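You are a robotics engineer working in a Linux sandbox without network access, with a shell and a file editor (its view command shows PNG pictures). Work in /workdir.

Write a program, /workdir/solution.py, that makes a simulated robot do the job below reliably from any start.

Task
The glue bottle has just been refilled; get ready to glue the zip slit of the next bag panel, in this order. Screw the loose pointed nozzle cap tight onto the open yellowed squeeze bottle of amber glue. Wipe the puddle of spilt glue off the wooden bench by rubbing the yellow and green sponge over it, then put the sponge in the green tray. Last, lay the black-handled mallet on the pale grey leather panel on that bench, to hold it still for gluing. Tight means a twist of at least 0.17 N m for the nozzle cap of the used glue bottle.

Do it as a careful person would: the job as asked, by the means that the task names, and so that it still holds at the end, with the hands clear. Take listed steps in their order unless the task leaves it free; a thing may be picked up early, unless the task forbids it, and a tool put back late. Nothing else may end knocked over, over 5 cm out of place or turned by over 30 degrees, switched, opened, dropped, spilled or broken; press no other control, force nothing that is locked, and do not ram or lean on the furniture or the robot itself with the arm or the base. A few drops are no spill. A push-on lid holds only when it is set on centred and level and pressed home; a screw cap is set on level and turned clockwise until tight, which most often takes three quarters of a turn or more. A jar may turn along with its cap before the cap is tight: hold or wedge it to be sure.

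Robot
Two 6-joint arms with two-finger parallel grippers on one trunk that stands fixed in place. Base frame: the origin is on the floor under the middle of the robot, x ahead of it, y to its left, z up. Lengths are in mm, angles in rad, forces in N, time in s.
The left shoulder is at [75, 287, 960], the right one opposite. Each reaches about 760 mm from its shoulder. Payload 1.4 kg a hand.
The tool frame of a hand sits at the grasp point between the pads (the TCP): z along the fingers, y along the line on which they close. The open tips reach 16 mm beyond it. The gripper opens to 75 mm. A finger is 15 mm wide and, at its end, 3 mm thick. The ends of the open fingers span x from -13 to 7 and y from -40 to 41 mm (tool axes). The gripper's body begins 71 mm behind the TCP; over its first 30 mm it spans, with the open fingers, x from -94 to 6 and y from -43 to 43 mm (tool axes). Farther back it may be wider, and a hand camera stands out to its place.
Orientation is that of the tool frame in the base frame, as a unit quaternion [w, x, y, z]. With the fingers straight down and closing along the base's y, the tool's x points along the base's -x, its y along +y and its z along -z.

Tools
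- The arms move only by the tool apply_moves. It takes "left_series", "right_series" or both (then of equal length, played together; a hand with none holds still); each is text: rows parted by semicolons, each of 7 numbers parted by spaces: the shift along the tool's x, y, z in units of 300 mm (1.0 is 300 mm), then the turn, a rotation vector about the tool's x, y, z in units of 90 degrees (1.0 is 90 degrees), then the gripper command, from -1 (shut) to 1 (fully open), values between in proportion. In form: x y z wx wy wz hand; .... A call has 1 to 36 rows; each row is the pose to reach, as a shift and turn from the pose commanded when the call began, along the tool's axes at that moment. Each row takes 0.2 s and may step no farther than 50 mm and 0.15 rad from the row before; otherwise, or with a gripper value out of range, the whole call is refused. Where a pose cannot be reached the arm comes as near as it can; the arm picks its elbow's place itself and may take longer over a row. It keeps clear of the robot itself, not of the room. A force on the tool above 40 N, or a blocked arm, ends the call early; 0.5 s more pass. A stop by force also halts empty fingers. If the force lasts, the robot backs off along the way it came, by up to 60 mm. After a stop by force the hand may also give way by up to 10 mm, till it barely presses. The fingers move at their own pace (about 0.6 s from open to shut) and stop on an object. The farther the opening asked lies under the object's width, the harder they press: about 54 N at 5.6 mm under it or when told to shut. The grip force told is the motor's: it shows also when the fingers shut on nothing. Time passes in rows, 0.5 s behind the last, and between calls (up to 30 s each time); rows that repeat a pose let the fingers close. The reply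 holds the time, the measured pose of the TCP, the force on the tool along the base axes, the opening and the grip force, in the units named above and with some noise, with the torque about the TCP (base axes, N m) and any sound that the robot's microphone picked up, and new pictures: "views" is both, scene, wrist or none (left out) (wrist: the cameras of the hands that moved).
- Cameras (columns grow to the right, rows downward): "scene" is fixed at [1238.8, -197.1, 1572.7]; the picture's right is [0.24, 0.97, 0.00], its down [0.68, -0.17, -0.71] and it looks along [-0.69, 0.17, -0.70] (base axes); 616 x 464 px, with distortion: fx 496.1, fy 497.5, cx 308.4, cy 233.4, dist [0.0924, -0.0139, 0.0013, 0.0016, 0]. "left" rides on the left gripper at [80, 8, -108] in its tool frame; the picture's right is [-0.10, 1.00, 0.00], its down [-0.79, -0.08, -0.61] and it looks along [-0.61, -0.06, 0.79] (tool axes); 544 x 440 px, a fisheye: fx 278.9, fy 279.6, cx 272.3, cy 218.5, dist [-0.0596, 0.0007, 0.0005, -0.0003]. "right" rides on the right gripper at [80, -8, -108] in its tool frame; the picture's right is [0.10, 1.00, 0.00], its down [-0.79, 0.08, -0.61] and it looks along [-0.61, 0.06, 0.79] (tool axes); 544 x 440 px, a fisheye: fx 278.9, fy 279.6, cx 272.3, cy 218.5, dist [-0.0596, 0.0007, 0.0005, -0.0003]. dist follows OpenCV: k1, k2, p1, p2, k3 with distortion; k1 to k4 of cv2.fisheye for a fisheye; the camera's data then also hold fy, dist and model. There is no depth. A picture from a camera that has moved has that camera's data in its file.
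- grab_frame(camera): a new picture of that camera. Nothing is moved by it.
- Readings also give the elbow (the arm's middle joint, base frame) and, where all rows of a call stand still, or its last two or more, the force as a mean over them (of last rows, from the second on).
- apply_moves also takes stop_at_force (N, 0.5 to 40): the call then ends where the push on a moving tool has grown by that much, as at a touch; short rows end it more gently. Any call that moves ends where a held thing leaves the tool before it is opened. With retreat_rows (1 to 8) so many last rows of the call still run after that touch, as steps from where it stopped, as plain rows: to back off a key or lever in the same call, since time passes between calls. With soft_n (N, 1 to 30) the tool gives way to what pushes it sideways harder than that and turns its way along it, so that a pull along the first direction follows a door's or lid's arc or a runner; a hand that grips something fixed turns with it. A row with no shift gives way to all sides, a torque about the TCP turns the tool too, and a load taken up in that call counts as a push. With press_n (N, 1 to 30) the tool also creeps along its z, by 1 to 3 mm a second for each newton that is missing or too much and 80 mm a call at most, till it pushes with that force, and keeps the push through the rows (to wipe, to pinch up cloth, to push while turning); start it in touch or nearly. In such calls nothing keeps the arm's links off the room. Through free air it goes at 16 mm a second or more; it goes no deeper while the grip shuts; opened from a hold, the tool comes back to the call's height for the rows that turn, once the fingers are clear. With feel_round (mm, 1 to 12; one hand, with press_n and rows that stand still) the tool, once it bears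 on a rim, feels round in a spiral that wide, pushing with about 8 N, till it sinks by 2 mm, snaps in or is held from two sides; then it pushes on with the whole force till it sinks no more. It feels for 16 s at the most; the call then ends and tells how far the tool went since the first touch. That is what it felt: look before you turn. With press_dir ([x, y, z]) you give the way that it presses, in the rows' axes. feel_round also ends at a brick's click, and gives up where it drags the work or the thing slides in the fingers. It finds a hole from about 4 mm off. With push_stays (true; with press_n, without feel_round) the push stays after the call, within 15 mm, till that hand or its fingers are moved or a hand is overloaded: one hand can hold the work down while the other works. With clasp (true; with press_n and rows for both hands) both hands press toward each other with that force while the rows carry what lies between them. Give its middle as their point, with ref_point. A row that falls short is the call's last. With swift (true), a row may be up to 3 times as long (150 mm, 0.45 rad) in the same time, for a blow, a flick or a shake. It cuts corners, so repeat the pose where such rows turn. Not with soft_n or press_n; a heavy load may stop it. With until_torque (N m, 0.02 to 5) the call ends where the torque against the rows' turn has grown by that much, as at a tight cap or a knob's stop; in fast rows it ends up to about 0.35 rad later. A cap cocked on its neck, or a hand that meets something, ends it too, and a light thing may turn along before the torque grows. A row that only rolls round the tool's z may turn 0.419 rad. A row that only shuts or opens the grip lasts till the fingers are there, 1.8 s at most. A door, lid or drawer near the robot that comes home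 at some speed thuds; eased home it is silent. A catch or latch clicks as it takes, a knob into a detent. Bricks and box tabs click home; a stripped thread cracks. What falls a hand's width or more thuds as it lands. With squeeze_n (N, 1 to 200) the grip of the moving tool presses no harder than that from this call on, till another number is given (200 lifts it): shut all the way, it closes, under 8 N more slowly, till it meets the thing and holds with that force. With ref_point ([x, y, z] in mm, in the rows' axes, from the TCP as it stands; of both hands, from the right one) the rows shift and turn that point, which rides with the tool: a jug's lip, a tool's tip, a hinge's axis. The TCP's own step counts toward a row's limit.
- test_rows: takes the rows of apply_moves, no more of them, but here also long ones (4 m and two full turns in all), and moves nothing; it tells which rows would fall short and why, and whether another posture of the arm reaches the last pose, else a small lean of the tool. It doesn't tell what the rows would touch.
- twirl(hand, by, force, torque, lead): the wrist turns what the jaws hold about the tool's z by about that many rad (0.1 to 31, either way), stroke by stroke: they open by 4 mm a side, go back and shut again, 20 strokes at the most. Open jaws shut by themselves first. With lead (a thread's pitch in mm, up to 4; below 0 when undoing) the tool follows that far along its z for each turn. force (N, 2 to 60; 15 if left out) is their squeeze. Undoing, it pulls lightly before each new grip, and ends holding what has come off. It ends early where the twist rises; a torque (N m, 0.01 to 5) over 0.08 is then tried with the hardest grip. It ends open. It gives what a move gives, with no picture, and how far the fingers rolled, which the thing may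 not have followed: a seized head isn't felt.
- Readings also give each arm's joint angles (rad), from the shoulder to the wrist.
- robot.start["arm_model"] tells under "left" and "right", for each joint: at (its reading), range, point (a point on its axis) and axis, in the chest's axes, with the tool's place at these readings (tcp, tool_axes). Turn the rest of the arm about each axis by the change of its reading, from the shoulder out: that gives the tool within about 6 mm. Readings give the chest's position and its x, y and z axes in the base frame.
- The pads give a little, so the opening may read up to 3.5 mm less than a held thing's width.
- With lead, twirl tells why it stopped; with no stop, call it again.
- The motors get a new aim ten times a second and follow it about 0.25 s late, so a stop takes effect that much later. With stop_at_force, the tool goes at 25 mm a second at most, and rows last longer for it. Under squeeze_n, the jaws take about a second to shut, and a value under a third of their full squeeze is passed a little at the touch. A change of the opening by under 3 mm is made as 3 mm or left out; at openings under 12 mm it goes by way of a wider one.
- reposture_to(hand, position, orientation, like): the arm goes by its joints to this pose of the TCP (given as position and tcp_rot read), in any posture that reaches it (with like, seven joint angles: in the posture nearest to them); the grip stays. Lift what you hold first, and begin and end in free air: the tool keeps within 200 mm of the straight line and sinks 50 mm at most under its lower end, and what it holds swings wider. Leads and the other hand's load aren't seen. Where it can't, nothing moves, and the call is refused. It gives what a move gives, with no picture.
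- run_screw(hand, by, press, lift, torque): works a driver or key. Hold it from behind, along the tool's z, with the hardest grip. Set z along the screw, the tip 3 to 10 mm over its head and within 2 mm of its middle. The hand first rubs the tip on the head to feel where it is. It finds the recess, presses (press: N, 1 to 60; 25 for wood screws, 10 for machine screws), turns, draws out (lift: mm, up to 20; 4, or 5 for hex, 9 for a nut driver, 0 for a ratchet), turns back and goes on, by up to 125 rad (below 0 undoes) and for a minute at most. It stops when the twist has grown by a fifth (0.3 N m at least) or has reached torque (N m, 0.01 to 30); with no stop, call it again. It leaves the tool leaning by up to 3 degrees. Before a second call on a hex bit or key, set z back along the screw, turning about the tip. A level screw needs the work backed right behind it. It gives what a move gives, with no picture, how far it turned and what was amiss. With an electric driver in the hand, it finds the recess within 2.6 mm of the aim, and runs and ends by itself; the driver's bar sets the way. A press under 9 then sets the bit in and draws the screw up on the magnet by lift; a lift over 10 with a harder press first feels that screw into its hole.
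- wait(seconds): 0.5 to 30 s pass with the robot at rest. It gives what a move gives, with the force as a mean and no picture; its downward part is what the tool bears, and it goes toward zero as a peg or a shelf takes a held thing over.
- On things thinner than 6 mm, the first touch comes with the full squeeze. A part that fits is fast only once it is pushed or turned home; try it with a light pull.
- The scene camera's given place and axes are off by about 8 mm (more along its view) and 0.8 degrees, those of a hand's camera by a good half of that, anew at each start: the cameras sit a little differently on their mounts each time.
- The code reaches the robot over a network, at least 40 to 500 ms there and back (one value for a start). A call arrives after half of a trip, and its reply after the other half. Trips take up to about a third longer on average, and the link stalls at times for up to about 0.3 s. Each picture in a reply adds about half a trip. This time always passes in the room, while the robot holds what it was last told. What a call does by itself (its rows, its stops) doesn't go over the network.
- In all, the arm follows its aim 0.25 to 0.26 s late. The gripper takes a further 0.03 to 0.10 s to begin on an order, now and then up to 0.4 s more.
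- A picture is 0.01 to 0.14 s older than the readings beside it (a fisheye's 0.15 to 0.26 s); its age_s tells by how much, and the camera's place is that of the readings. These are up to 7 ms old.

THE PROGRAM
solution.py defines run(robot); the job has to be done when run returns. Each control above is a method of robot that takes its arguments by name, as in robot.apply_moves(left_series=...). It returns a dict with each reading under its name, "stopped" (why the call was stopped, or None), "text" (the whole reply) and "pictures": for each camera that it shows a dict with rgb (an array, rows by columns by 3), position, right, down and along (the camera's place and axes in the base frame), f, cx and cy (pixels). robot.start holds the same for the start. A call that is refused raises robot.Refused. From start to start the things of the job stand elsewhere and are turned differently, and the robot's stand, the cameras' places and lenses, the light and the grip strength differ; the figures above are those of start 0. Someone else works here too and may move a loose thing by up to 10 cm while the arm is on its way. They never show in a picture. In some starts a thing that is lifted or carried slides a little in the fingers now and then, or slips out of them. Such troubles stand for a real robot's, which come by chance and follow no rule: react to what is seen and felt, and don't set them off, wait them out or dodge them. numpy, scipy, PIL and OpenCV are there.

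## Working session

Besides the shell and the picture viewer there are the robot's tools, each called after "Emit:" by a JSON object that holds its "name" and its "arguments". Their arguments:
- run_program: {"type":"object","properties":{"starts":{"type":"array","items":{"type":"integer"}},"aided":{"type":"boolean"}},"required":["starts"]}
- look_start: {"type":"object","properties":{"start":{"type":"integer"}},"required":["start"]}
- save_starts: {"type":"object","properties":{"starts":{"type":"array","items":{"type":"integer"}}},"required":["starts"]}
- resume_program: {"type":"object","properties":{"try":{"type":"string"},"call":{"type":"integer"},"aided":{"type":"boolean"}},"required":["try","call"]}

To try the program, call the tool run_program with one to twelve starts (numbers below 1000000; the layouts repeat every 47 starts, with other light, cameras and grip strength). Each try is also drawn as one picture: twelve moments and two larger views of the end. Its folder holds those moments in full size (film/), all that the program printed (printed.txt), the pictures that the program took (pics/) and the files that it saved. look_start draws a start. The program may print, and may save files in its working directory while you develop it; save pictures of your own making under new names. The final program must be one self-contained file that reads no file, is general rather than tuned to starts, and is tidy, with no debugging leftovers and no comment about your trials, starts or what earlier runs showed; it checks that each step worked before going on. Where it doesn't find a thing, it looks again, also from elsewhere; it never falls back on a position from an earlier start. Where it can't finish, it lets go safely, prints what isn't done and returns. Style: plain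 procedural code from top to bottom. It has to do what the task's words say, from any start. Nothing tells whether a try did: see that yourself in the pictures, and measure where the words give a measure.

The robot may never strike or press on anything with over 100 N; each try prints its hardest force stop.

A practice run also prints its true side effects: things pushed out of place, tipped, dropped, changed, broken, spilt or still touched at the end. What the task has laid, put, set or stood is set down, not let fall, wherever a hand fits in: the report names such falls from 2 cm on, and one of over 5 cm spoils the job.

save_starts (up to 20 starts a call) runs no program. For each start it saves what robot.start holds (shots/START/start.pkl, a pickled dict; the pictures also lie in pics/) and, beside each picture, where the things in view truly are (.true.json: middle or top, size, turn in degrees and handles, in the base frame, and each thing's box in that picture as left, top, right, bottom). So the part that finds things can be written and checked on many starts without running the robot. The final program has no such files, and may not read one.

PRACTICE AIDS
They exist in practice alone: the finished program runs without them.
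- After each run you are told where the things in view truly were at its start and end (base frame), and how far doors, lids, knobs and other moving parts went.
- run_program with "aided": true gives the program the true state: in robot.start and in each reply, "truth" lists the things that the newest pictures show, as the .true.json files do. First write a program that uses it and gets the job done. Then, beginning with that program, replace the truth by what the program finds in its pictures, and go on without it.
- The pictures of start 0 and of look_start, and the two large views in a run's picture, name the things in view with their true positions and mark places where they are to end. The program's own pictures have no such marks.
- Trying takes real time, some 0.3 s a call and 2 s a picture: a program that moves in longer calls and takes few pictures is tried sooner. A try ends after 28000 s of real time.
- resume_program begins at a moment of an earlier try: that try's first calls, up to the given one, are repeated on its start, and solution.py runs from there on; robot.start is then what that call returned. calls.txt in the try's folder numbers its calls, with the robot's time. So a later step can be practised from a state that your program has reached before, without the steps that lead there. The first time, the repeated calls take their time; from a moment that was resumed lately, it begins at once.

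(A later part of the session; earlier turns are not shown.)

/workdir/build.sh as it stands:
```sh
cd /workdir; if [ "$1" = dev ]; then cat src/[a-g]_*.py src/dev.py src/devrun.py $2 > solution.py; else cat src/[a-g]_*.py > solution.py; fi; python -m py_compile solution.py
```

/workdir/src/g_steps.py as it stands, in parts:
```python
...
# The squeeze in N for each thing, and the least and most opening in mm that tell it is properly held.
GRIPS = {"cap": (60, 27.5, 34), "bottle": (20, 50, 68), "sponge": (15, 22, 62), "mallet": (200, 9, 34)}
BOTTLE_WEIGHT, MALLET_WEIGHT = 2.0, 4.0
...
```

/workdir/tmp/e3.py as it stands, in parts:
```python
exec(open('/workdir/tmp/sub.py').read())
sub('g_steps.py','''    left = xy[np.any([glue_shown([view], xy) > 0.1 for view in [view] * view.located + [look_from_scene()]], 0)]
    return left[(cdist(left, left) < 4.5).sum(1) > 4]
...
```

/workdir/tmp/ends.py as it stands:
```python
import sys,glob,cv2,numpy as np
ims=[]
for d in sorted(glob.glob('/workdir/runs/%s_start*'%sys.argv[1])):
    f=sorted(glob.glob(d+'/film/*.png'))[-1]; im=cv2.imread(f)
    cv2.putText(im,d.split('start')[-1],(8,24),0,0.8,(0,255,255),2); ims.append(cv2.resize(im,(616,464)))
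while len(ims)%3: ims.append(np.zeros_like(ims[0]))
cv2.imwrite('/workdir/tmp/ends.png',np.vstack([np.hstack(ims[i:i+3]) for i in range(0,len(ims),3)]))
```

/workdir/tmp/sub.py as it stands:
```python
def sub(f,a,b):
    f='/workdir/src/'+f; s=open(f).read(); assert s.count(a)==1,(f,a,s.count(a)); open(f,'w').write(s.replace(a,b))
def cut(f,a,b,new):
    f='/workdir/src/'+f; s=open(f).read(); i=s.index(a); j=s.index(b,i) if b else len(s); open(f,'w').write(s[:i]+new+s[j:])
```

View /workdir/runs/069_start2012/film.png

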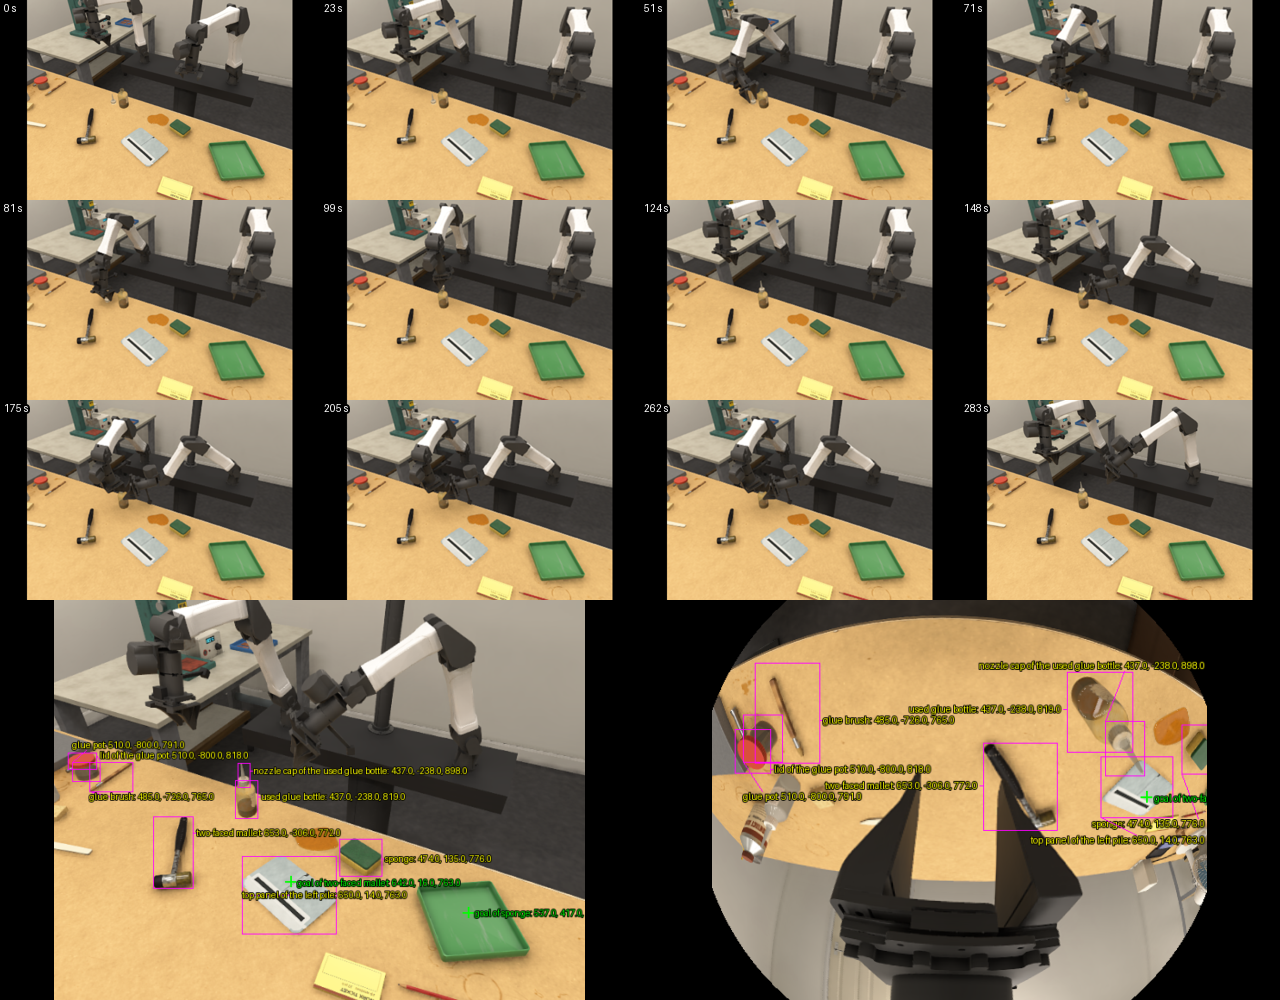

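```bash
cd /workdir && cat > tmp/e4.py <<'EOF'
exec(open('/workdir/tmp/sub.py').read())
sub('g_steps.py','"bottle": (20, 50, 68)','"bottle": (45, 50, 68)')
EOF
python tmp/e4.py && sh build.sh && python tmp/lint.py; awk 'length>120' solution.py | wc -l; md5sum solution.py; diff old/final_843a.py solution.py; python tmp/ends.py 066
```

```text
attrs never read set()
0
176de21e5400a4334d2c56808c5ca5a7  solution.py
1407c1407
< GRIPS = {"cap": (60, 27.5, 34), "bottle": (20, 50, 68), "sponge": (15, 22, 62), "mallet": (200, 9, 34)}
---
> GRIPS = {"cap": (60, 27.5, 34), "bottle": (45, 50, 68), "sponge": (15, 22, 62), "mallet": (200, 9, 34)}
```

Emit:
{"name": "run_program", "arguments": {"starts": [2013,2014,2015,2016,2017,2018]}}

```text
start 2013: the program ran to its end; ended at 617 s after 274 calls; force stops 0; side effects: none; picture: runs/070_start2013/film.png
truly, at the start (base frame, mm): used glue bottle middle [346.0, -126.0, 819.0], turned -153.0 degrees; sponge middle [424.0, 113.0, 776.0]; tray for finished tags top [399.0, 329.0, 763.0], turned 70.0 degrees; two-faced mallet middle [567.0, -279.0, 772.0], turned -62.0 degrees; top panel of the left pile middle [600.0, 14.0, 763.0], its own corners [[561.0, 129.0, 764.0], [499.0, -53.0, 762.0], [624.0, -96.0, 763.0], [686.0, 86.0, 762.0]], 100% lying open; nozzle cap of the used glue bottle middle [390.0, -310.0, 793.0], turned -90.0 degrees; tray for finished tags middle [399.0, 329.0, 772.0], turned 70.0 degrees
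truly, at the end (base frame, mm): used glue bottle middle [342.0, -126.0, 819.0], turned -155.0 degrees; sponge middle [400.0, 328.0, 780.0]; tray for finished tags top [399.0, 329.0, 763.0], turned 70.0 degrees; two-faced mallet middle [551.0, -12.0, 773.0], turned -34.0 degrees; top panel of the left pile middle [603.0, 13.0, 761.0], its own corners [[561.0, 127.0, 762.0], [503.0, -54.0, 761.0], [629.0, -96.0, 761.0], [688.0, 87.0, 761.0]], 100% lying open; tray for finished tags middle [399.0, 329.0, 772.0], turned 70.0 degrees; nozzle cap of the used glue bottle middle [342.0, -126.0, 898.0], turned -134.0 degrees; glue brush middle [435.0, -726.0, 765.0], turned -87.0 degrees; pencil middle [680.0, 410.0, 764.0], turned -80.0 degrees; lid of the glue pot middle [460.0, -800.0, 818.0], turned -90.0 degrees; blunt bone folder middle [720.0, -579.0, 763.0], turned -78.0 degrees; glue pot middle [460.0, -800.0, 791.0], turned -90.0 degrees; nozzle cap of the new glue bottle middle [600.0, -800.0, 898.0], turned -70.0 degrees; crepe rubber block middle [640.0, -720.0, 769.0], turned -70.0 degrees; pad of work tickets middle [730.0, 235.0, 763.0], turned -84.0 degrees; rubber stamp middle [770.0, 410.0, 799.0], turned -85.0 degrees
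Done: cap tight, spill wiped, sponge in the tray, mallet on the panel.

start 2014: the program ran to its end; ended at 558 s after 298 calls; force stops 0; side effects: none; picture: runs/070_start2014/film.png
truly, at the start (base frame, mm): used glue bottle middle [501.0, -171.0, 819.0], turned 24.0 degrees; sponge middle [486.0, 111.0, 776.0]; tray for finished tags top [606.0, 340.0, 763.0], turned 177.0 degrees; two-faced mallet middle [731.0, -274.0, 772.0], turned 61.0 degrees; top panel of the left pile middle [700.0, 14.0, 763.0], its own corners [[661.0, 128.0, 764.0], [599.0, -53.0, 762.0], [724.0, -96.0, 763.0], [786.0, 86.0, 762.0]], 100% lying open; nozzle cap of the used glue bottle middle [490.0, -310.0, 793.0], turned -90.0 degrees
truly, at the end (base frame, mm): used glue bottle middle [496.0, -170.0, 819.0], turned 23.0 degrees; sponge middle [601.0, 337.0, 780.0]; tray for finished tags top [606.0, 340.0, 763.0], turned 177.0 degrees; two-faced mallet middle [659.0, 58.0, 773.0], turned 178.0 degrees; top panel of the left pile middle [701.0, 14.0, 761.0], its own corners [[661.0, 129.0, 760.0], [600.0, -53.0, 761.0], [726.0, -95.0, 761.0], [786.0, 87.0, 761.0]], 100% lying open; nozzle cap of the used glue bottle middle [496.0, -170.0, 898.0], turned -149.0 degrees; tray for finished tags middle [606.0, 340.0, 772.0], turned 177.0 degrees; glue brush middle [535.0, -726.0, 765.0], turned -87.0 degrees; lid of the glue pot middle [560.0, -800.0, 818.0], turned -90.0 degrees; glue pot middle [560.0, -800.0, 791.0], turned -90.0 degrees
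truly, parts that move: drying fan speed dial turns from 0 (shut) to 120 (open) degrees: 0 at the start, 0 to 0 on the way, 0 at the end
Done: cap tight, spill wiped, sponge in the tray, mallet on the panel.

start 2015: the program ran to its end; ended at 531 s after 269 calls; force stops 0; side effects: none; picture: runs/070_start2015/film.png
truly, at the start (base frame, mm): used glue bottle middle [428.0, -223.0, 819.0], turned -77.0 degrees; sponge middle [372.0, 160.0, 776.0]; tray for finished tags top [447.0, 396.0, 763.0], turned 148.0 degrees; two-faced mallet middle [558.0, -410.0, 772.0], turned -30.0 degrees; top panel of the left pile middle [600.0, 14.0, 763.0], its own corners [[561.0, 129.0, 764.0], [499.0, -53.0, 762.0], [624.0, -96.0, 763.0], [686.0, 86.0, 762.0]], 100% lying open; nozzle cap of the used glue bottle middle [390.0, -310.0, 793.0], turned -90.0 degrees; glue brush middle [435.0, -726.0, 765.0], turned -87.0 degrees; lid of the glue pot middle [460.0, -800.0, 818.0], turned -90.0 degrees; glue pot middle [460.0, -800.0, 791.0], turned -90.0 degrees
truly, at the end (base frame, mm): used glue bottle middle [427.0, -225.0, 819.0], turned -79.0 degrees; sponge middle [447.0, 396.0, 780.0]; tray for finished tags top [447.0, 396.0, 763.0], turned 148.0 degrees; two-faced mallet middle [555.0, -12.0, 773.0], turned -42.0 degrees; top panel of the left pile middle [601.0, 14.0, 761.0], its own corners [[561.0, 129.0, 762.0], [499.0, -52.0, 761.0], [624.0, -95.0, 761.0], [687.0, 86.0, 761.0]], 100% lying open; tray for finished tags middle [447.0, 396.0, 772.0], turned 148.0 degrees; nozzle cap of the used glue bottle middle [427.0, -225.0, 898.0], turned -158.0 degrees; glue brush middle [435.0, -726.0, 765.0], turned -87.0 degrees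; pencil middle [680.0, 410.0, 764.0], turned -80.0 degrees; lid of the glue pot middle [460.0, -800.0, 818.0], turned -90.0 degrees; blunt bone folder middle [720.0, -579.0, 763.0], turned -78.0 degrees; glue pot middle [460.0, -800.0, 791.0], turned -90.0 degrees; nozzle cap of the new glue bottle middle [600.0, -800.0, 898.0], turned -70.0 degrees; crepe rubber block middle [640.0, -720.0, 769.0], turned -70.0 degrees; pad of work tickets middle [730.0, 235.0, 763.0], turned -84.0 degrees; rubber stamp middle [770.0, 410.0, 799.0], turned -85.0 degrees
Done: cap tight, spill wiped, sponge in the tray, mallet on the panel.

start 2016: the program ran to its end; ended at 553 s after 324 calls; force stops 0; side effects: none; picture: runs/070_start2016/film.png
truly, at the start (base frame, mm): used glue bottle middle [385.0, -204.0, 819.0], turned -103.0 degrees; sponge middle [344.0, 133.0, 776.0]; tray for finished tags top [522.0, 397.0, 763.0], turned 119.0 degrees; two-faced mallet middle [678.0, -235.0, 772.0], turned 116.0 degrees; top panel of the left pile middle [600.0, 14.0, 763.0], its own corners [[561.0, 129.0, 764.0], [499.0, -53.0, 762.0], [624.0, -96.0, 763.0], [686.0, 86.0, 762.0]], 100% lying open; nozzle cap of the used glue bottle middle [390.0, -310.0, 793.0], turned -90.0 degrees
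truly, at the end (base frame, mm): used glue bottle middle [384.0, -207.0, 819.0], turned -105.0 degrees; sponge middle [523.0, 395.0, 780.0]; tray for finished tags top [522.0, 397.0, 763.0], turned 119.0 degrees; two-faced mallet middle [595.0, 45.0, 773.0], turned 163.0 degrees; top panel of the left pile middle [612.0, 14.0, 761.0], its own corners [[569.0, 128.0, 761.0], [512.0, -55.0, 761.0], [638.0, -94.0, 761.0], [696.0, 89.0, 761.0]], 100% lying open; nozzle cap of the used glue bottle middle [384.0, -207.0, 898.0], turned -149.0 degrees; tray for finished tags middle [522.0, 397.0, 772.0], turned 119.0 degrees; glue brush middle [435.0, -726.0, 765.0], turned -87.0 degrees; pencil middle [680.0, 410.0, 764.0], turned -80.0 degrees; lid of the glue pot middle [460.0, -800.0, 818.0], turned -90.0 degrees; blunt bone folder middle [720.0, -579.0, 763.0], turned -78.0 degrees; glue pot middle [460.0, -800.0, 791.0], turned -90.0 degrees; nozzle cap of the new glue bottle middle [600.0, -800.0, 898.0], turned -70.0 degrees; crepe rubber block middle [640.0, -720.0, 769.0], turned -70.0 degrees
truly, parts that move: drying fan speed dial turns from 0 (shut) to 120 (open) degrees: 0 at the start, 0 to 0 on the way, 0 at the end; drying fan vanes turns from 0 (shut) to 180 (open) degrees: 0 at the start, 0 to 0 on the way, 0 at the end
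the right arm stopped: stopped in row 9 (right hand): the held thing left the tool; the commanded pose is now the measured one; trying again
Done: cap tight, spill wiped, sponge in the tray, mallet on the panel.

start 2017: the program ran to its end; ended at 525 s after 295 calls; force stops 0; side effects: none; picture: runs/070_start2017/film.png
truly, at the start (base frame, mm): used glue bottle middle [437.0, -136.0, 819.0], turned -141.0 degrees; sponge middle [460.0, 174.0, 776.0]; tray for finished tags top [444.0, 449.0, 763.0], turned 156.0 degrees; two-faced mallet middle [633.0, -181.0, 772.0], turned 152.0 degrees; top panel of the left pile middle [650.0, 64.0, 763.0], its own corners [[611.0, 178.0, 764.0], [549.0, -3.0, 762.0], [674.0, -46.0, 763.0], [736.0, 136.0, 762.0]], 100% lying open; nozzle cap of the used glue bottle middle [440.0, -260.0, 793.0], turned -90.0 degrees; glue brush middle [485.0, -676.0, 765.0], turned -87.0 degrees; tray for finished tags middle [444.0, 449.0, 772.0], turned 156.0 degrees; lid of the glue pot middle [510.0, -750.0, 818.0], turned -90.0 degrees; glue pot middle [510.0, -750.0, 791.0], turned -90.0 degrees
truly, at the end (base frame, mm): used glue bottle middle [435.0, -135.0, 819.0], turned -146.0 degrees; sponge middle [444.0, 449.0, 780.0]; tray for finished tags top [444.0, 449.0, 763.0], turned 156.0 degrees; two-faced mallet middle [639.0, 99.0, 773.0], turned 162.0 degrees; top panel of the left pile middle [650.0, 64.0, 761.0], its own corners [[611.0, 179.0, 761.0], [549.0, -3.0, 761.0], [674.0, -46.0, 761.0], [736.0, 136.0, 761.0]], 100% lying open; tray for finished tags middle [444.0, 449.0, 772.0], turned 156.0 degrees; glue brush middle [485.0, -676.0, 765.0], turned -87.0 degrees; nozzle cap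 of the used glue bottle middle [435.0, -135.0, 898.0], turned -158.0 degrees; lid of the glue pot middle [510.0, -750.0, 818.0], turned -90.0 degrees; glue pot middle [510.0, -750.0, 791.0], turned -90.0 degrees; nozzle cap of the new glue bottle middle [650.0, -750.0, 898.0], turned -70.0 degrees; pencil middle [730.0, 460.0, 764.0], turned -80.0 degrees; crepe rubber block middle [690.0, -670.0, 769.0], turned -70.0 degrees; steel star stamp middle [480.0, -819.0, 767.0], turned -90.0 degrees; new glue bottle middle [650.0, -750.0, 819.0], turned -70.0 degrees
Done: cap tight, spill wiped, sponge in the tray, mallet on the panel.

start 2018: the program ran to its end; ended at 540 s after 286 calls; force stops 0; side effects: none; picture: runs/070_start2018/film.png
truly, at the start (base frame, mm): used glue bottle middle [327.0, -112.0, 819.0], turned -10.0 degrees; sponge middle [361.0, 219.0, 776.0]; tray for finished tags top [442.0, 390.0, 763.0], turned 0.0 degrees; two-faced mallet middle [527.0, -466.0, 772.0], turned 24.0 degrees; top panel of the left pile middle [600.0, 14.0, 763.0], its own corners [[561.0, 129.0, 764.0], [499.0, -53.0, 762.0], [624.0, -96.0, 763.0], [686.0, 86.0, 762.0]], 100% lying open; nozzle cap of the used glue bottle middle [390.0, -310.0, 793.0], turned -90.0 degrees; tray for finished tags middle [442.0, 390.0, 772.0], turned 0.0 degrees
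truly, at the end (base frame, mm): used glue bottle middle [327.0, -115.0, 819.0], turned -11.0 degrees; sponge middle [442.0, 389.0, 780.0]; tray for finished tags top [442.0, 390.0, 763.0], turned 0.0 degrees; two-faced mallet middle [593.0, 37.0, 773.0], turned 160.0 degrees; top panel of the left pile middle [600.0, 14.0, 761.0], its own corners [[561.0, 129.0, 761.0], [498.0, -52.0, 761.0], [623.0, -96.0, 761.0], [686.0, 85.0, 761.0]], 100% lying open; tray for finished tags middle [442.0, 390.0, 772.0], turned 0.0 degrees; nozzle cap of the used glue bottle middle [327.0, -115.0, 898.0], turned -132.0 degrees; glue brush middle [435.0, -726.0, 765.0], turned -87.0 degrees; pencil middle [680.0, 410.0, 764.0], turned -80.0 degrees; lid of the glue pot middle [460.0, -800.0, 818.0], turned -90.0 degrees; glue pot middle [460.0, -800.0, 791.0], turned -90.0 degrees; blunt bone folder middle [720.0, -579.0, 763.0], turned -78.0 degrees; nozzle cap of the new glue bottle middle [600.0, -800.0, 898.0], turned -70.0 degrees; crepe rubber block middle [640.0, -720.0, 769.0], turned -70.0 degrees; pad of work tickets middle [730.0, 235.0, 763.0], turned -84.0 degrees; rubber stamp middle [770.0, 410.0, 799.0], turned -85.0 degrees
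Done: cap tight, spill wiped, sponge in the tray, mallet on the panel.
```

```bash
cd /workdir && python tmp/ends.py 070; grep -n reposture runs/070_start2016/calls.txt; ls runs/070_start2016/pics | grep png | tail -32 | tr '\n' ' '
```

```text
276:276 459.4 s reposture_to
200_left.png 201_scene.png 204_left.png 205_scene.png 216_left.png 217_scene.png 273_left.png 275_scene.png 277_left.png 278_scene.png 288_left.png 289_scene.png 291_left.png 294_right.png 295_scene.png 298_right.png 299_scene.png 318_left.png 320_left.png 322_left.png 324_right.png 326_right.png 329_right.png 330_scene.png 333_right.png 334_scene.png 337_right.png 338_scene.png 349_right.png 350_scene.png 357_right.png 358_scene.png 
```

View /workdir/tmp/ends.png

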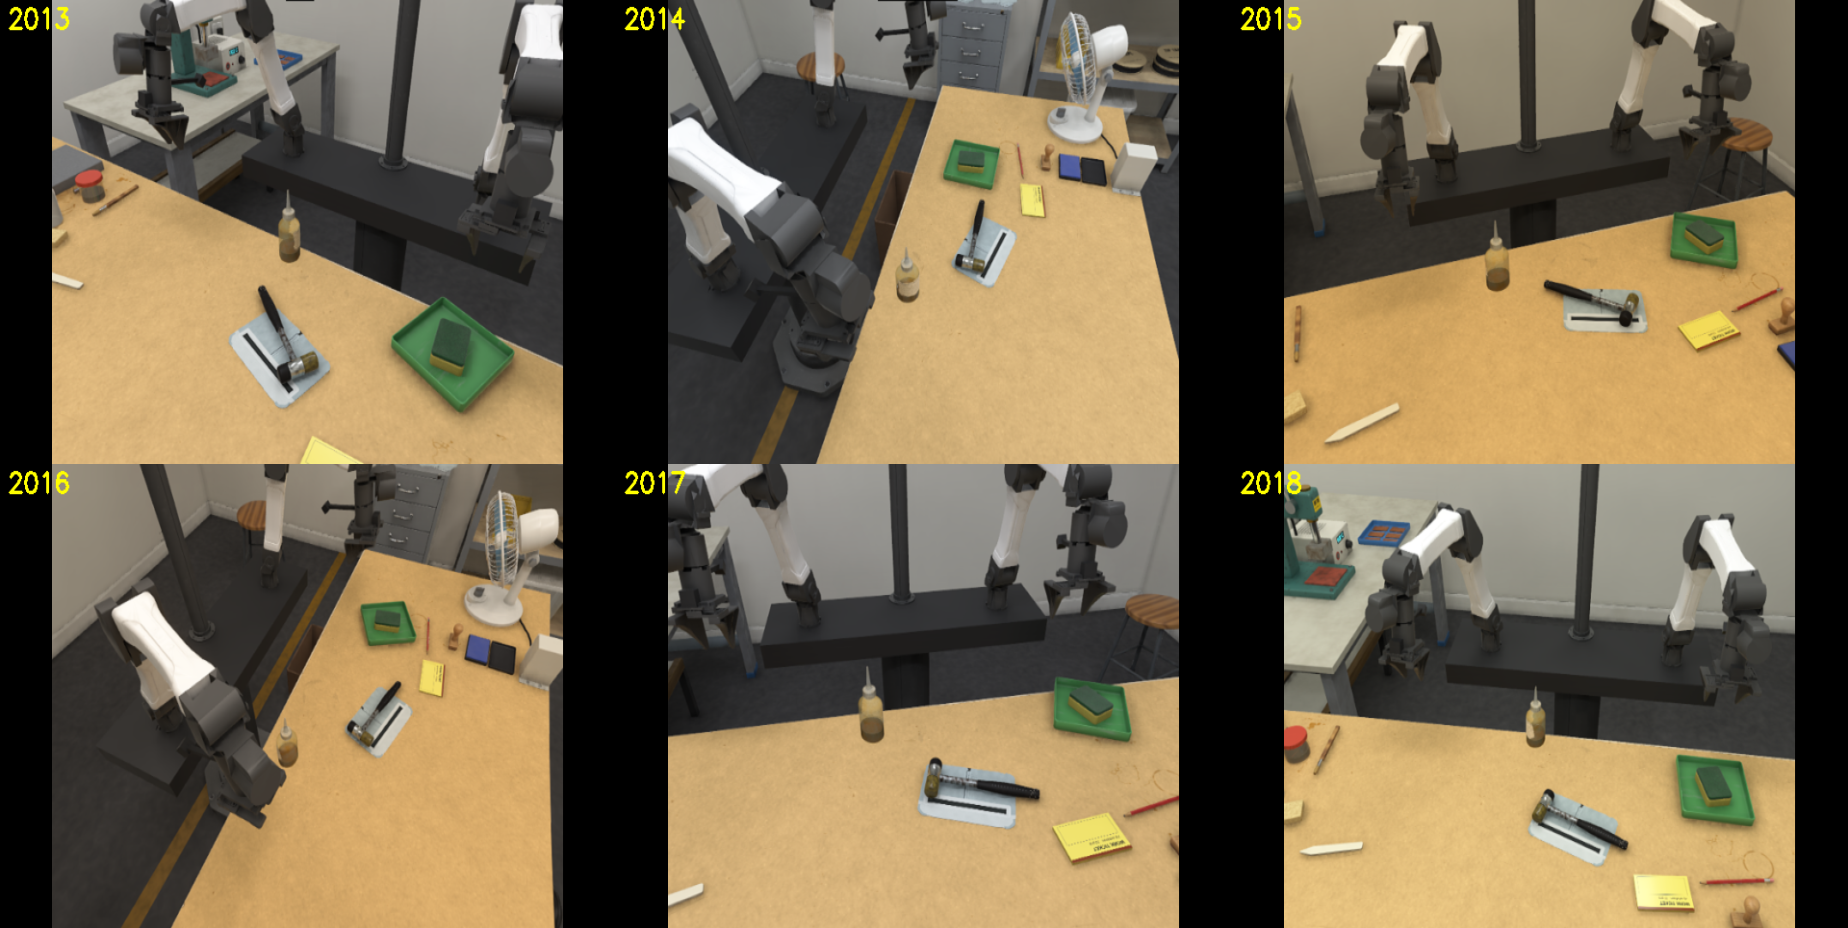

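```bash
cd /workdir && python - <<'EOF'
import glob,cv2,numpy as np
F=sorted(glob.glob('runs/070_start2014/film/*.png'))
a,b=cv2.imread(F[0]),cv2.imread(F[-1])
h,w=a.shape[:2]; cx,cy=int((925-616)/616*w),int(245/464*h)
cv2.imwrite('tmp/m.png',np.hstack([cv2.resize(i[cy-60:cy+60,cx-60:cx+60],None,fx=4,fy=4,interpolation=cv2.INTER_CUBIC) for i in (a,b)]))
EOF
```

```text
(no output)
```

View /workdir/tmp/m.png

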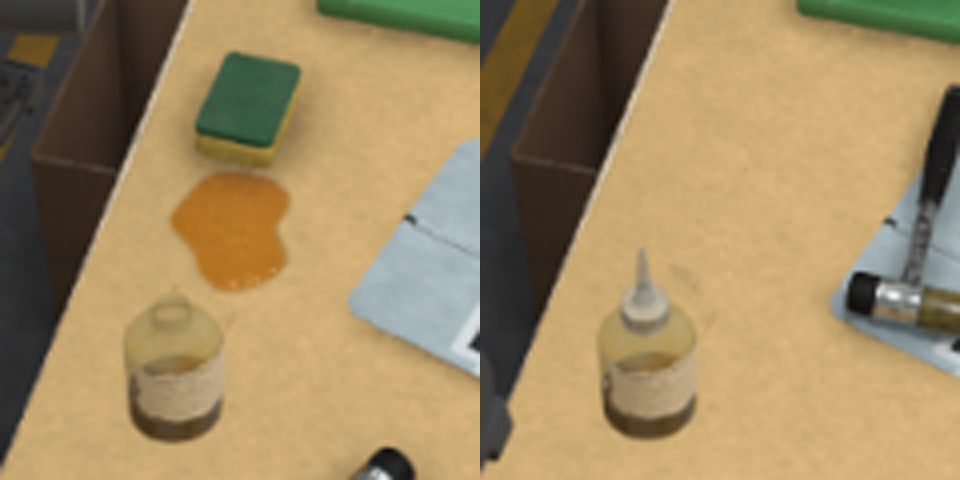

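Emit:
{"name": "run_program", "arguments": {"starts": [2019,2020,2021,2022,2023,2024]}}

```text
start 2019: the program ran to its end; ended at 538 s after 285 calls; force stops 0; side effects: none; picture: runs/071_start2019/film.png
truly, at the start (base frame, mm): used glue bottle middle [398.0, -135.0, 819.0], turned -99.0 degrees; sponge middle [342.0, 127.0, 776.0]; tray for finished tags top [504.0, 314.0, 763.0], turned 122.0 degrees; two-faced mallet middle [565.0, -239.0, 772.0], turned 162.0 degrees; top panel of the left pile middle [600.0, 14.0, 763.0], its own corners [[561.0, 129.0, 764.0], [499.0, -53.0, 762.0], [624.0, -96.0, 763.0], [686.0, 86.0, 762.0]], 100% lying open; nozzle cap of the used glue bottle middle [390.0, -310.0, 793.0], turned -90.0 degrees; tray for finished tags middle [504.0, 314.0, 772.0], turned 122.0 degrees; glue brush middle [435.0, -726.0, 765.0], turned -87.0 degrees; lid of the glue pot middle [460.0, -800.0, 818.0], turned -90.0 degrees; glue pot middle [460.0, -800.0, 791.0], turned -90.0 degrees
truly, at the end (base frame, mm): used glue bottle middle [400.0, -138.0, 819.0], turned -101.0 degrees; sponge middle [503.0, 312.0, 780.0]; tray for finished tags top [504.0, 314.0, 763.0], turned 122.0 degrees; two-faced mallet middle [593.0, 46.0, 773.0], turned 161.0 degrees; top panel of the left pile middle [600.0, 14.0, 761.0], its own corners [[561.0, 129.0, 761.0], [499.0, -53.0, 761.0], [624.0, -96.0, 761.0], [686.0, 86.0, 761.0]], 100% lying open; tray for finished tags middle [504.0, 314.0, 772.0], turned 122.0 degrees; nozzle cap of the used glue bottle middle [400.0, -138.0, 898.0], turned -145.0 degrees; glue brush middle [435.0, -726.0, 765.0], turned -87.0 degrees; pencil middle [680.0, 410.0, 764.0],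 turned -80.0 degrees; lid of the glue pot middle [460.0, -800.0, 818.0], turned -90.0 degrees; blunt bone folder middle [720.0, -579.0, 763.0], turned -78.0 degrees; glue pot middle [460.0, -800.0, 791.0], turned -90.0 degrees; nozzle cap of the new glue bottle middle [600.0, -800.0, 898.0], turned -70.0 degrees; crepe rubber block middle [640.0, -720.0, 769.0], turned -70.0 degrees
Done: cap tight, spill wiped, sponge in the tray, mallet on the panel.

start 2020: the program ran to its end; ended at 584 s after 336 calls; force stops 0; side effects: none; picture: runs/071_start2020/film.png
truly, at the start (base frame, mm): used glue bottle middle [527.0, -173.0, 819.0], turned -117.0 degrees; sponge middle [470.0, 67.0, 776.0]; tray for finished tags top [526.0, 374.0, 763.0], turned -107.0 degrees; two-faced mallet middle [668.0, -350.0, 772.0], turned 167.0 degrees; top panel of the left pile middle [700.0, -36.0, 763.0], its own corners [[661.0, 78.0, 764.0], [599.0, -103.0, 762.0], [724.0, -146.0, 763.0], [786.0, 36.0, 762.0]], 100% lying open; nozzle cap of the used glue bottle middle [490.0, -360.0, 793.0], turned -90.0 degrees
truly, at the end (base frame, mm): used glue bottle middle [530.0, -172.0, 819.0], turned -117.0 degrees; sponge middle [528.0, 371.0, 780.0]; tray for finished tags top [526.0, 374.0, 763.0], turned -107.0 degrees; two-faced mallet middle [694.0, 6.0, 773.0], turned 163.0 degrees; top panel of the left pile middle [702.0, -36.0, 761.0], its own corners [[662.0, 78.0, 761.0], [601.0, -104.0, 761.0], [727.0, -145.0, 761.0], [787.0, 37.0, 761.0]], 100% lying open; tray for finished tags middle [526.0, 374.0, 772.0], turned -107.0 degrees; nozzle cap of the used glue bottle middle [530.0, -172.0, 898.0], turned 168.0 degrees; glue brush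 middle [535.0, -776.0, 765.0], turned -87.0 degrees
Done: cap tight, spill wiped, sponge in the tray, mallet on the panel.

start 2021: the program ran to its end; ended at 615 s after 331 calls; force stops 0; side effects: none; picture: runs/071_start2021/film.png
truly, at the start (base frame, mm): used glue bottle middle [550.0, -141.0, 819.0], turned 105.0 degrees; sponge middle [460.0, 117.0, 776.0]; tray for finished tags top [506.0, 354.0, 763.0], turned -68.0 degrees; two-faced mallet middle [715.0, -285.0, 772.0], turned -160.0 degrees; top panel of the left pile middle [700.0, 14.0, 763.0], its own corners [[661.0, 128.0, 764.0], [599.0, -53.0, 762.0], [724.0, -96.0, 763.0], [786.0, 86.0, 762.0]], 100% lying open; nozzle cap of the used glue bottle middle [490.0, -310.0, 793.0], turned -90.0 degrees; tray for finished tags middle [506.0, 354.0, 772.0], turned -68.0 degrees
truly, at the end (base frame, mm): used glue bottle middle [547.0, -142.0, 819.0], turned 103.0 degrees; sponge middle [504.0, 351.0, 780.0]; tray for finished tags top [506.0, 354.0, 763.0], turned -68.0 degrees; two-faced mallet middle [688.0, 50.0, 773.0], turned 169.0 degrees; top panel of the left pile middle [701.0, 14.0, 761.0], its own corners [[661.0, 129.0, 761.0], [599.0, -52.0, 761.0], [724.0, -95.0, 761.0], [787.0, 86.0, 761.0]], 100% lying open; tray for finished tags middle [506.0, 354.0, 772.0], turned -68.0 degrees; nozzle cap of the used glue bottle middle [547.0, -142.0, 898.0], turned 161.0 degrees; glue brush middle [535.0, -726.0, 765.0], turned -87.0 degrees; lid of the glue pot middle [560.0, -800.0, 818.0], turned -90.0 degrees; glue pot middle [560.0, -800.0, 791.0], turned -90.0 degrees
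Done: cap tight, spill wiped, sponge in the tray, mallet on the panel.

start 2022: the program ran to its end; ended at 488 s after 276 calls; force stops 0; side effects: none; picture: runs/071_start2022/film.png
truly, at the start (base frame, mm): used glue bottle middle [383.0, -194.0, 819.0], turned 145.0 degrees; sponge middle [437.0, 145.0, 776.0]; tray for finished tags top [510.0, 328.0, 763.0], turned -70.0 degrees; two-faced mallet middle [680.0, -264.0, 772.0], turned 71.0 degrees; top panel of the left pile middle [600.0, 14.0, 763.0], its own corners [[561.0, 129.0, 764.0], [499.0, -53.0, 762.0], [624.0, -96.0, 763.0], [686.0, 86.0, 762.0]], 100% lying open; nozzle cap of the used glue bottle middle [390.0, -310.0, 793.0], turned -90.0 degrees; tray for finished tags middle [510.0, 328.0, 772.0], turned -70.0 degrees
truly, at the end (base frame, mm): used glue bottle middle [382.0, -195.0, 819.0], turned 144.0 degrees; sponge middle [512.0, 327.0, 780.0]; tray for finished tags top [510.0, 328.0, 763.0], turned -70.0 degrees; two-faced mallet middle [594.0, 46.0, 773.0], turned 161.0 degrees; top panel of the left pile middle [600.0, 14.0, 761.0], its own corners [[561.0, 129.0, 761.0], [499.0, -53.0, 761.0], [624.0, -96.0, 761.0], [686.0, 86.0, 761.0]], 100% lying open; tray for finished tags middle [510.0, 328.0, 772.0], turned -70.0 degrees; nozzle cap of the used glue bottle middle [382.0, -195.0, 898.0], turned -147.0 degrees; glue brush middle [435.0, -726.0, 765.0], turned -87.0 degrees; pencil middle [680.0, 410.0, 764.0], turned -80.0 degrees; lid of the glue pot middle [460.0, -800.0, 818.0], turned -90.0 degrees; blunt bone folder middle [720.0, -579.0, 763.0], turned -78.0 degrees; glue pot middle [460.0, -800.0, 791.0], turned -90.0 degrees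; nozzle cap of the new glue bottle middle [600.0, -800.0, 898.0], turned -70.0 degrees; crepe rubber block middle [640.0, -720.0, 769.0], turned -70.0 degrees; pad of work tickets middle [730.0, 235.0, 763.0], turned -84.0 degrees; rubber stamp middle [770.0, 410.0, 799.0], turned -85.0 degrees
Done: cap tight, spill wiped, sponge in the tray, mallet on the panel.

start 2023: the program ran to its end; ended at 584 s after 340 calls; force stops 0; side effects: none; picture: runs/071_start2023/film.png
truly, at the start (base frame, mm): used glue bottle middle [542.0, -230.0, 819.0], turned 33.0 degrees; sponge middle [535.0, 203.0, 776.0]; tray for finished tags top [561.0, 402.0, 763.0], turned -161.0 degrees; two-faced mallet middle [798.0, -305.0, 772.0], turned 117.0 degrees; top panel of the left pile middle [700.0, 14.0, 763.0], its own corners [[661.0, 128.0, 764.0], [599.0, -53.0, 762.0], [724.0, -96.0, 763.0], [786.0, 86.0, 762.0]], 100% lying open; nozzle cap of the used glue bottle middle [490.0, -310.0, 793.0], turned -90.0 degrees; glue brush middle [535.0, -726.0, 765.0], turned -87.0 degrees; tray for finished tags middle [561.0, 402.0, 772.0], turned -161.0 degrees
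truly, at the end (base frame, mm): used glue bottle middle [541.0, -233.0, 819.0], turned 32.0 degrees; sponge middle [559.0, 399.0, 780.0]; tray for finished tags top [561.0, 402.0, 763.0], turned -161.0 degrees; two-faced mallet middle [689.0, 42.0, 773.0], turned 160.0 degrees; top panel of the left pile middle [701.0, 14.0, 761.0], its own corners [[662.0, 129.0, 761.0], [599.0, -52.0, 761.0], [725.0, -95.0, 761.0], [787.0, 86.0, 761.0]], 100% lying open; nozzle cap of the used glue bottle middle [541.0, -233.0, 898.0], turned -175.0 degrees; tray for finished tags middle [561.0, 402.0, 772.0], turned -161.0 degrees; glue brush middle [535.0, -726.0, 765.0], turned -87.0 degrees; lid of the glue pot middle [560.0, -800.0, 818.0], turned -90.0 degrees; glue pot middle [560.0, -800.0, 791.0], turned -90.0 degrees
truly, parts that move: drying fan speed dial turns from 0 (shut) to 120 (open) degrees: 0 at the start, 0 to 0 on the way, 0 at the end
Done: cap tight, spill wiped, sponge in the tray, mallet on the panel.

start 2024: the program ran to its end; ended at 494 s after 284 calls; force stops 0; side effects: none; picture: runs/071_start2024/film.png
truly, at the start (base frame, mm): used glue bottle middle [403.0, -237.0, 819.0], turned 91.0 degrees; sponge middle [451.0, 107.0, 776.0]; tray for finished tags top [515.0, 328.0, 763.0], turned 165.0 degrees; two-faced mallet middle [691.0, -289.0, 772.0], turned 128.0 degrees; top panel of the left pile middle [650.0, -36.0, 763.0], its own corners [[611.0, 78.0, 764.0], [549.0, -103.0, 762.0], [674.0, -146.0, 763.0], [736.0, 36.0, 762.0]], 100% lying open; nozzle cap of the used glue bottle middle [440.0, -360.0, 793.0], turned -90.0 degrees; tray for finished tags middle [515.0, 328.0, 772.0], turned 165.0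 degrees
truly, at the end (base frame, mm): used glue bottle middle [402.0, -236.0, 819.0], turned 90.0 degrees; sponge middle [514.0, 326.0, 780.0]; tray for finished tags top [515.0, 328.0, 763.0], turned 165.0 degrees; two-faced mallet middle [642.0, -4.0, 773.0], turned 161.0 degrees; top panel of the left pile middle [651.0, -36.0, 761.0], its own corners [[611.0, 78.0, 761.0], [549.0, -103.0, 761.0], [675.0, -146.0, 761.0], [736.0, 36.0, 761.0]], 100% lying open; nozzle cap of the used glue bottle middle [402.0, -236.0, 898.0], turned -148.0 degrees; tray for finished tags middle [515.0, 328.0, 772.0], turned 165.0 degrees; glue brush middle [485.0, -776.0, 765.0], turned -87.0 degrees; pencil middle [730.0, 360.0, 764.0], turned -80.0 degrees
truly, parts that move: drying fan speed dial turns from 0 (shut) to 120 (open) degrees: 0 at the start, 0 to 0 on the way, 0 at the end
Done: cap tight, spill wiped, sponge in the tray, mallet on the panel.
```

```bash
cd /workdir && python tmp/ends.py 071; md5sum solution.py
```

```text
176de21e5400a4334d2c56808c5ca5a7  solution.py
```

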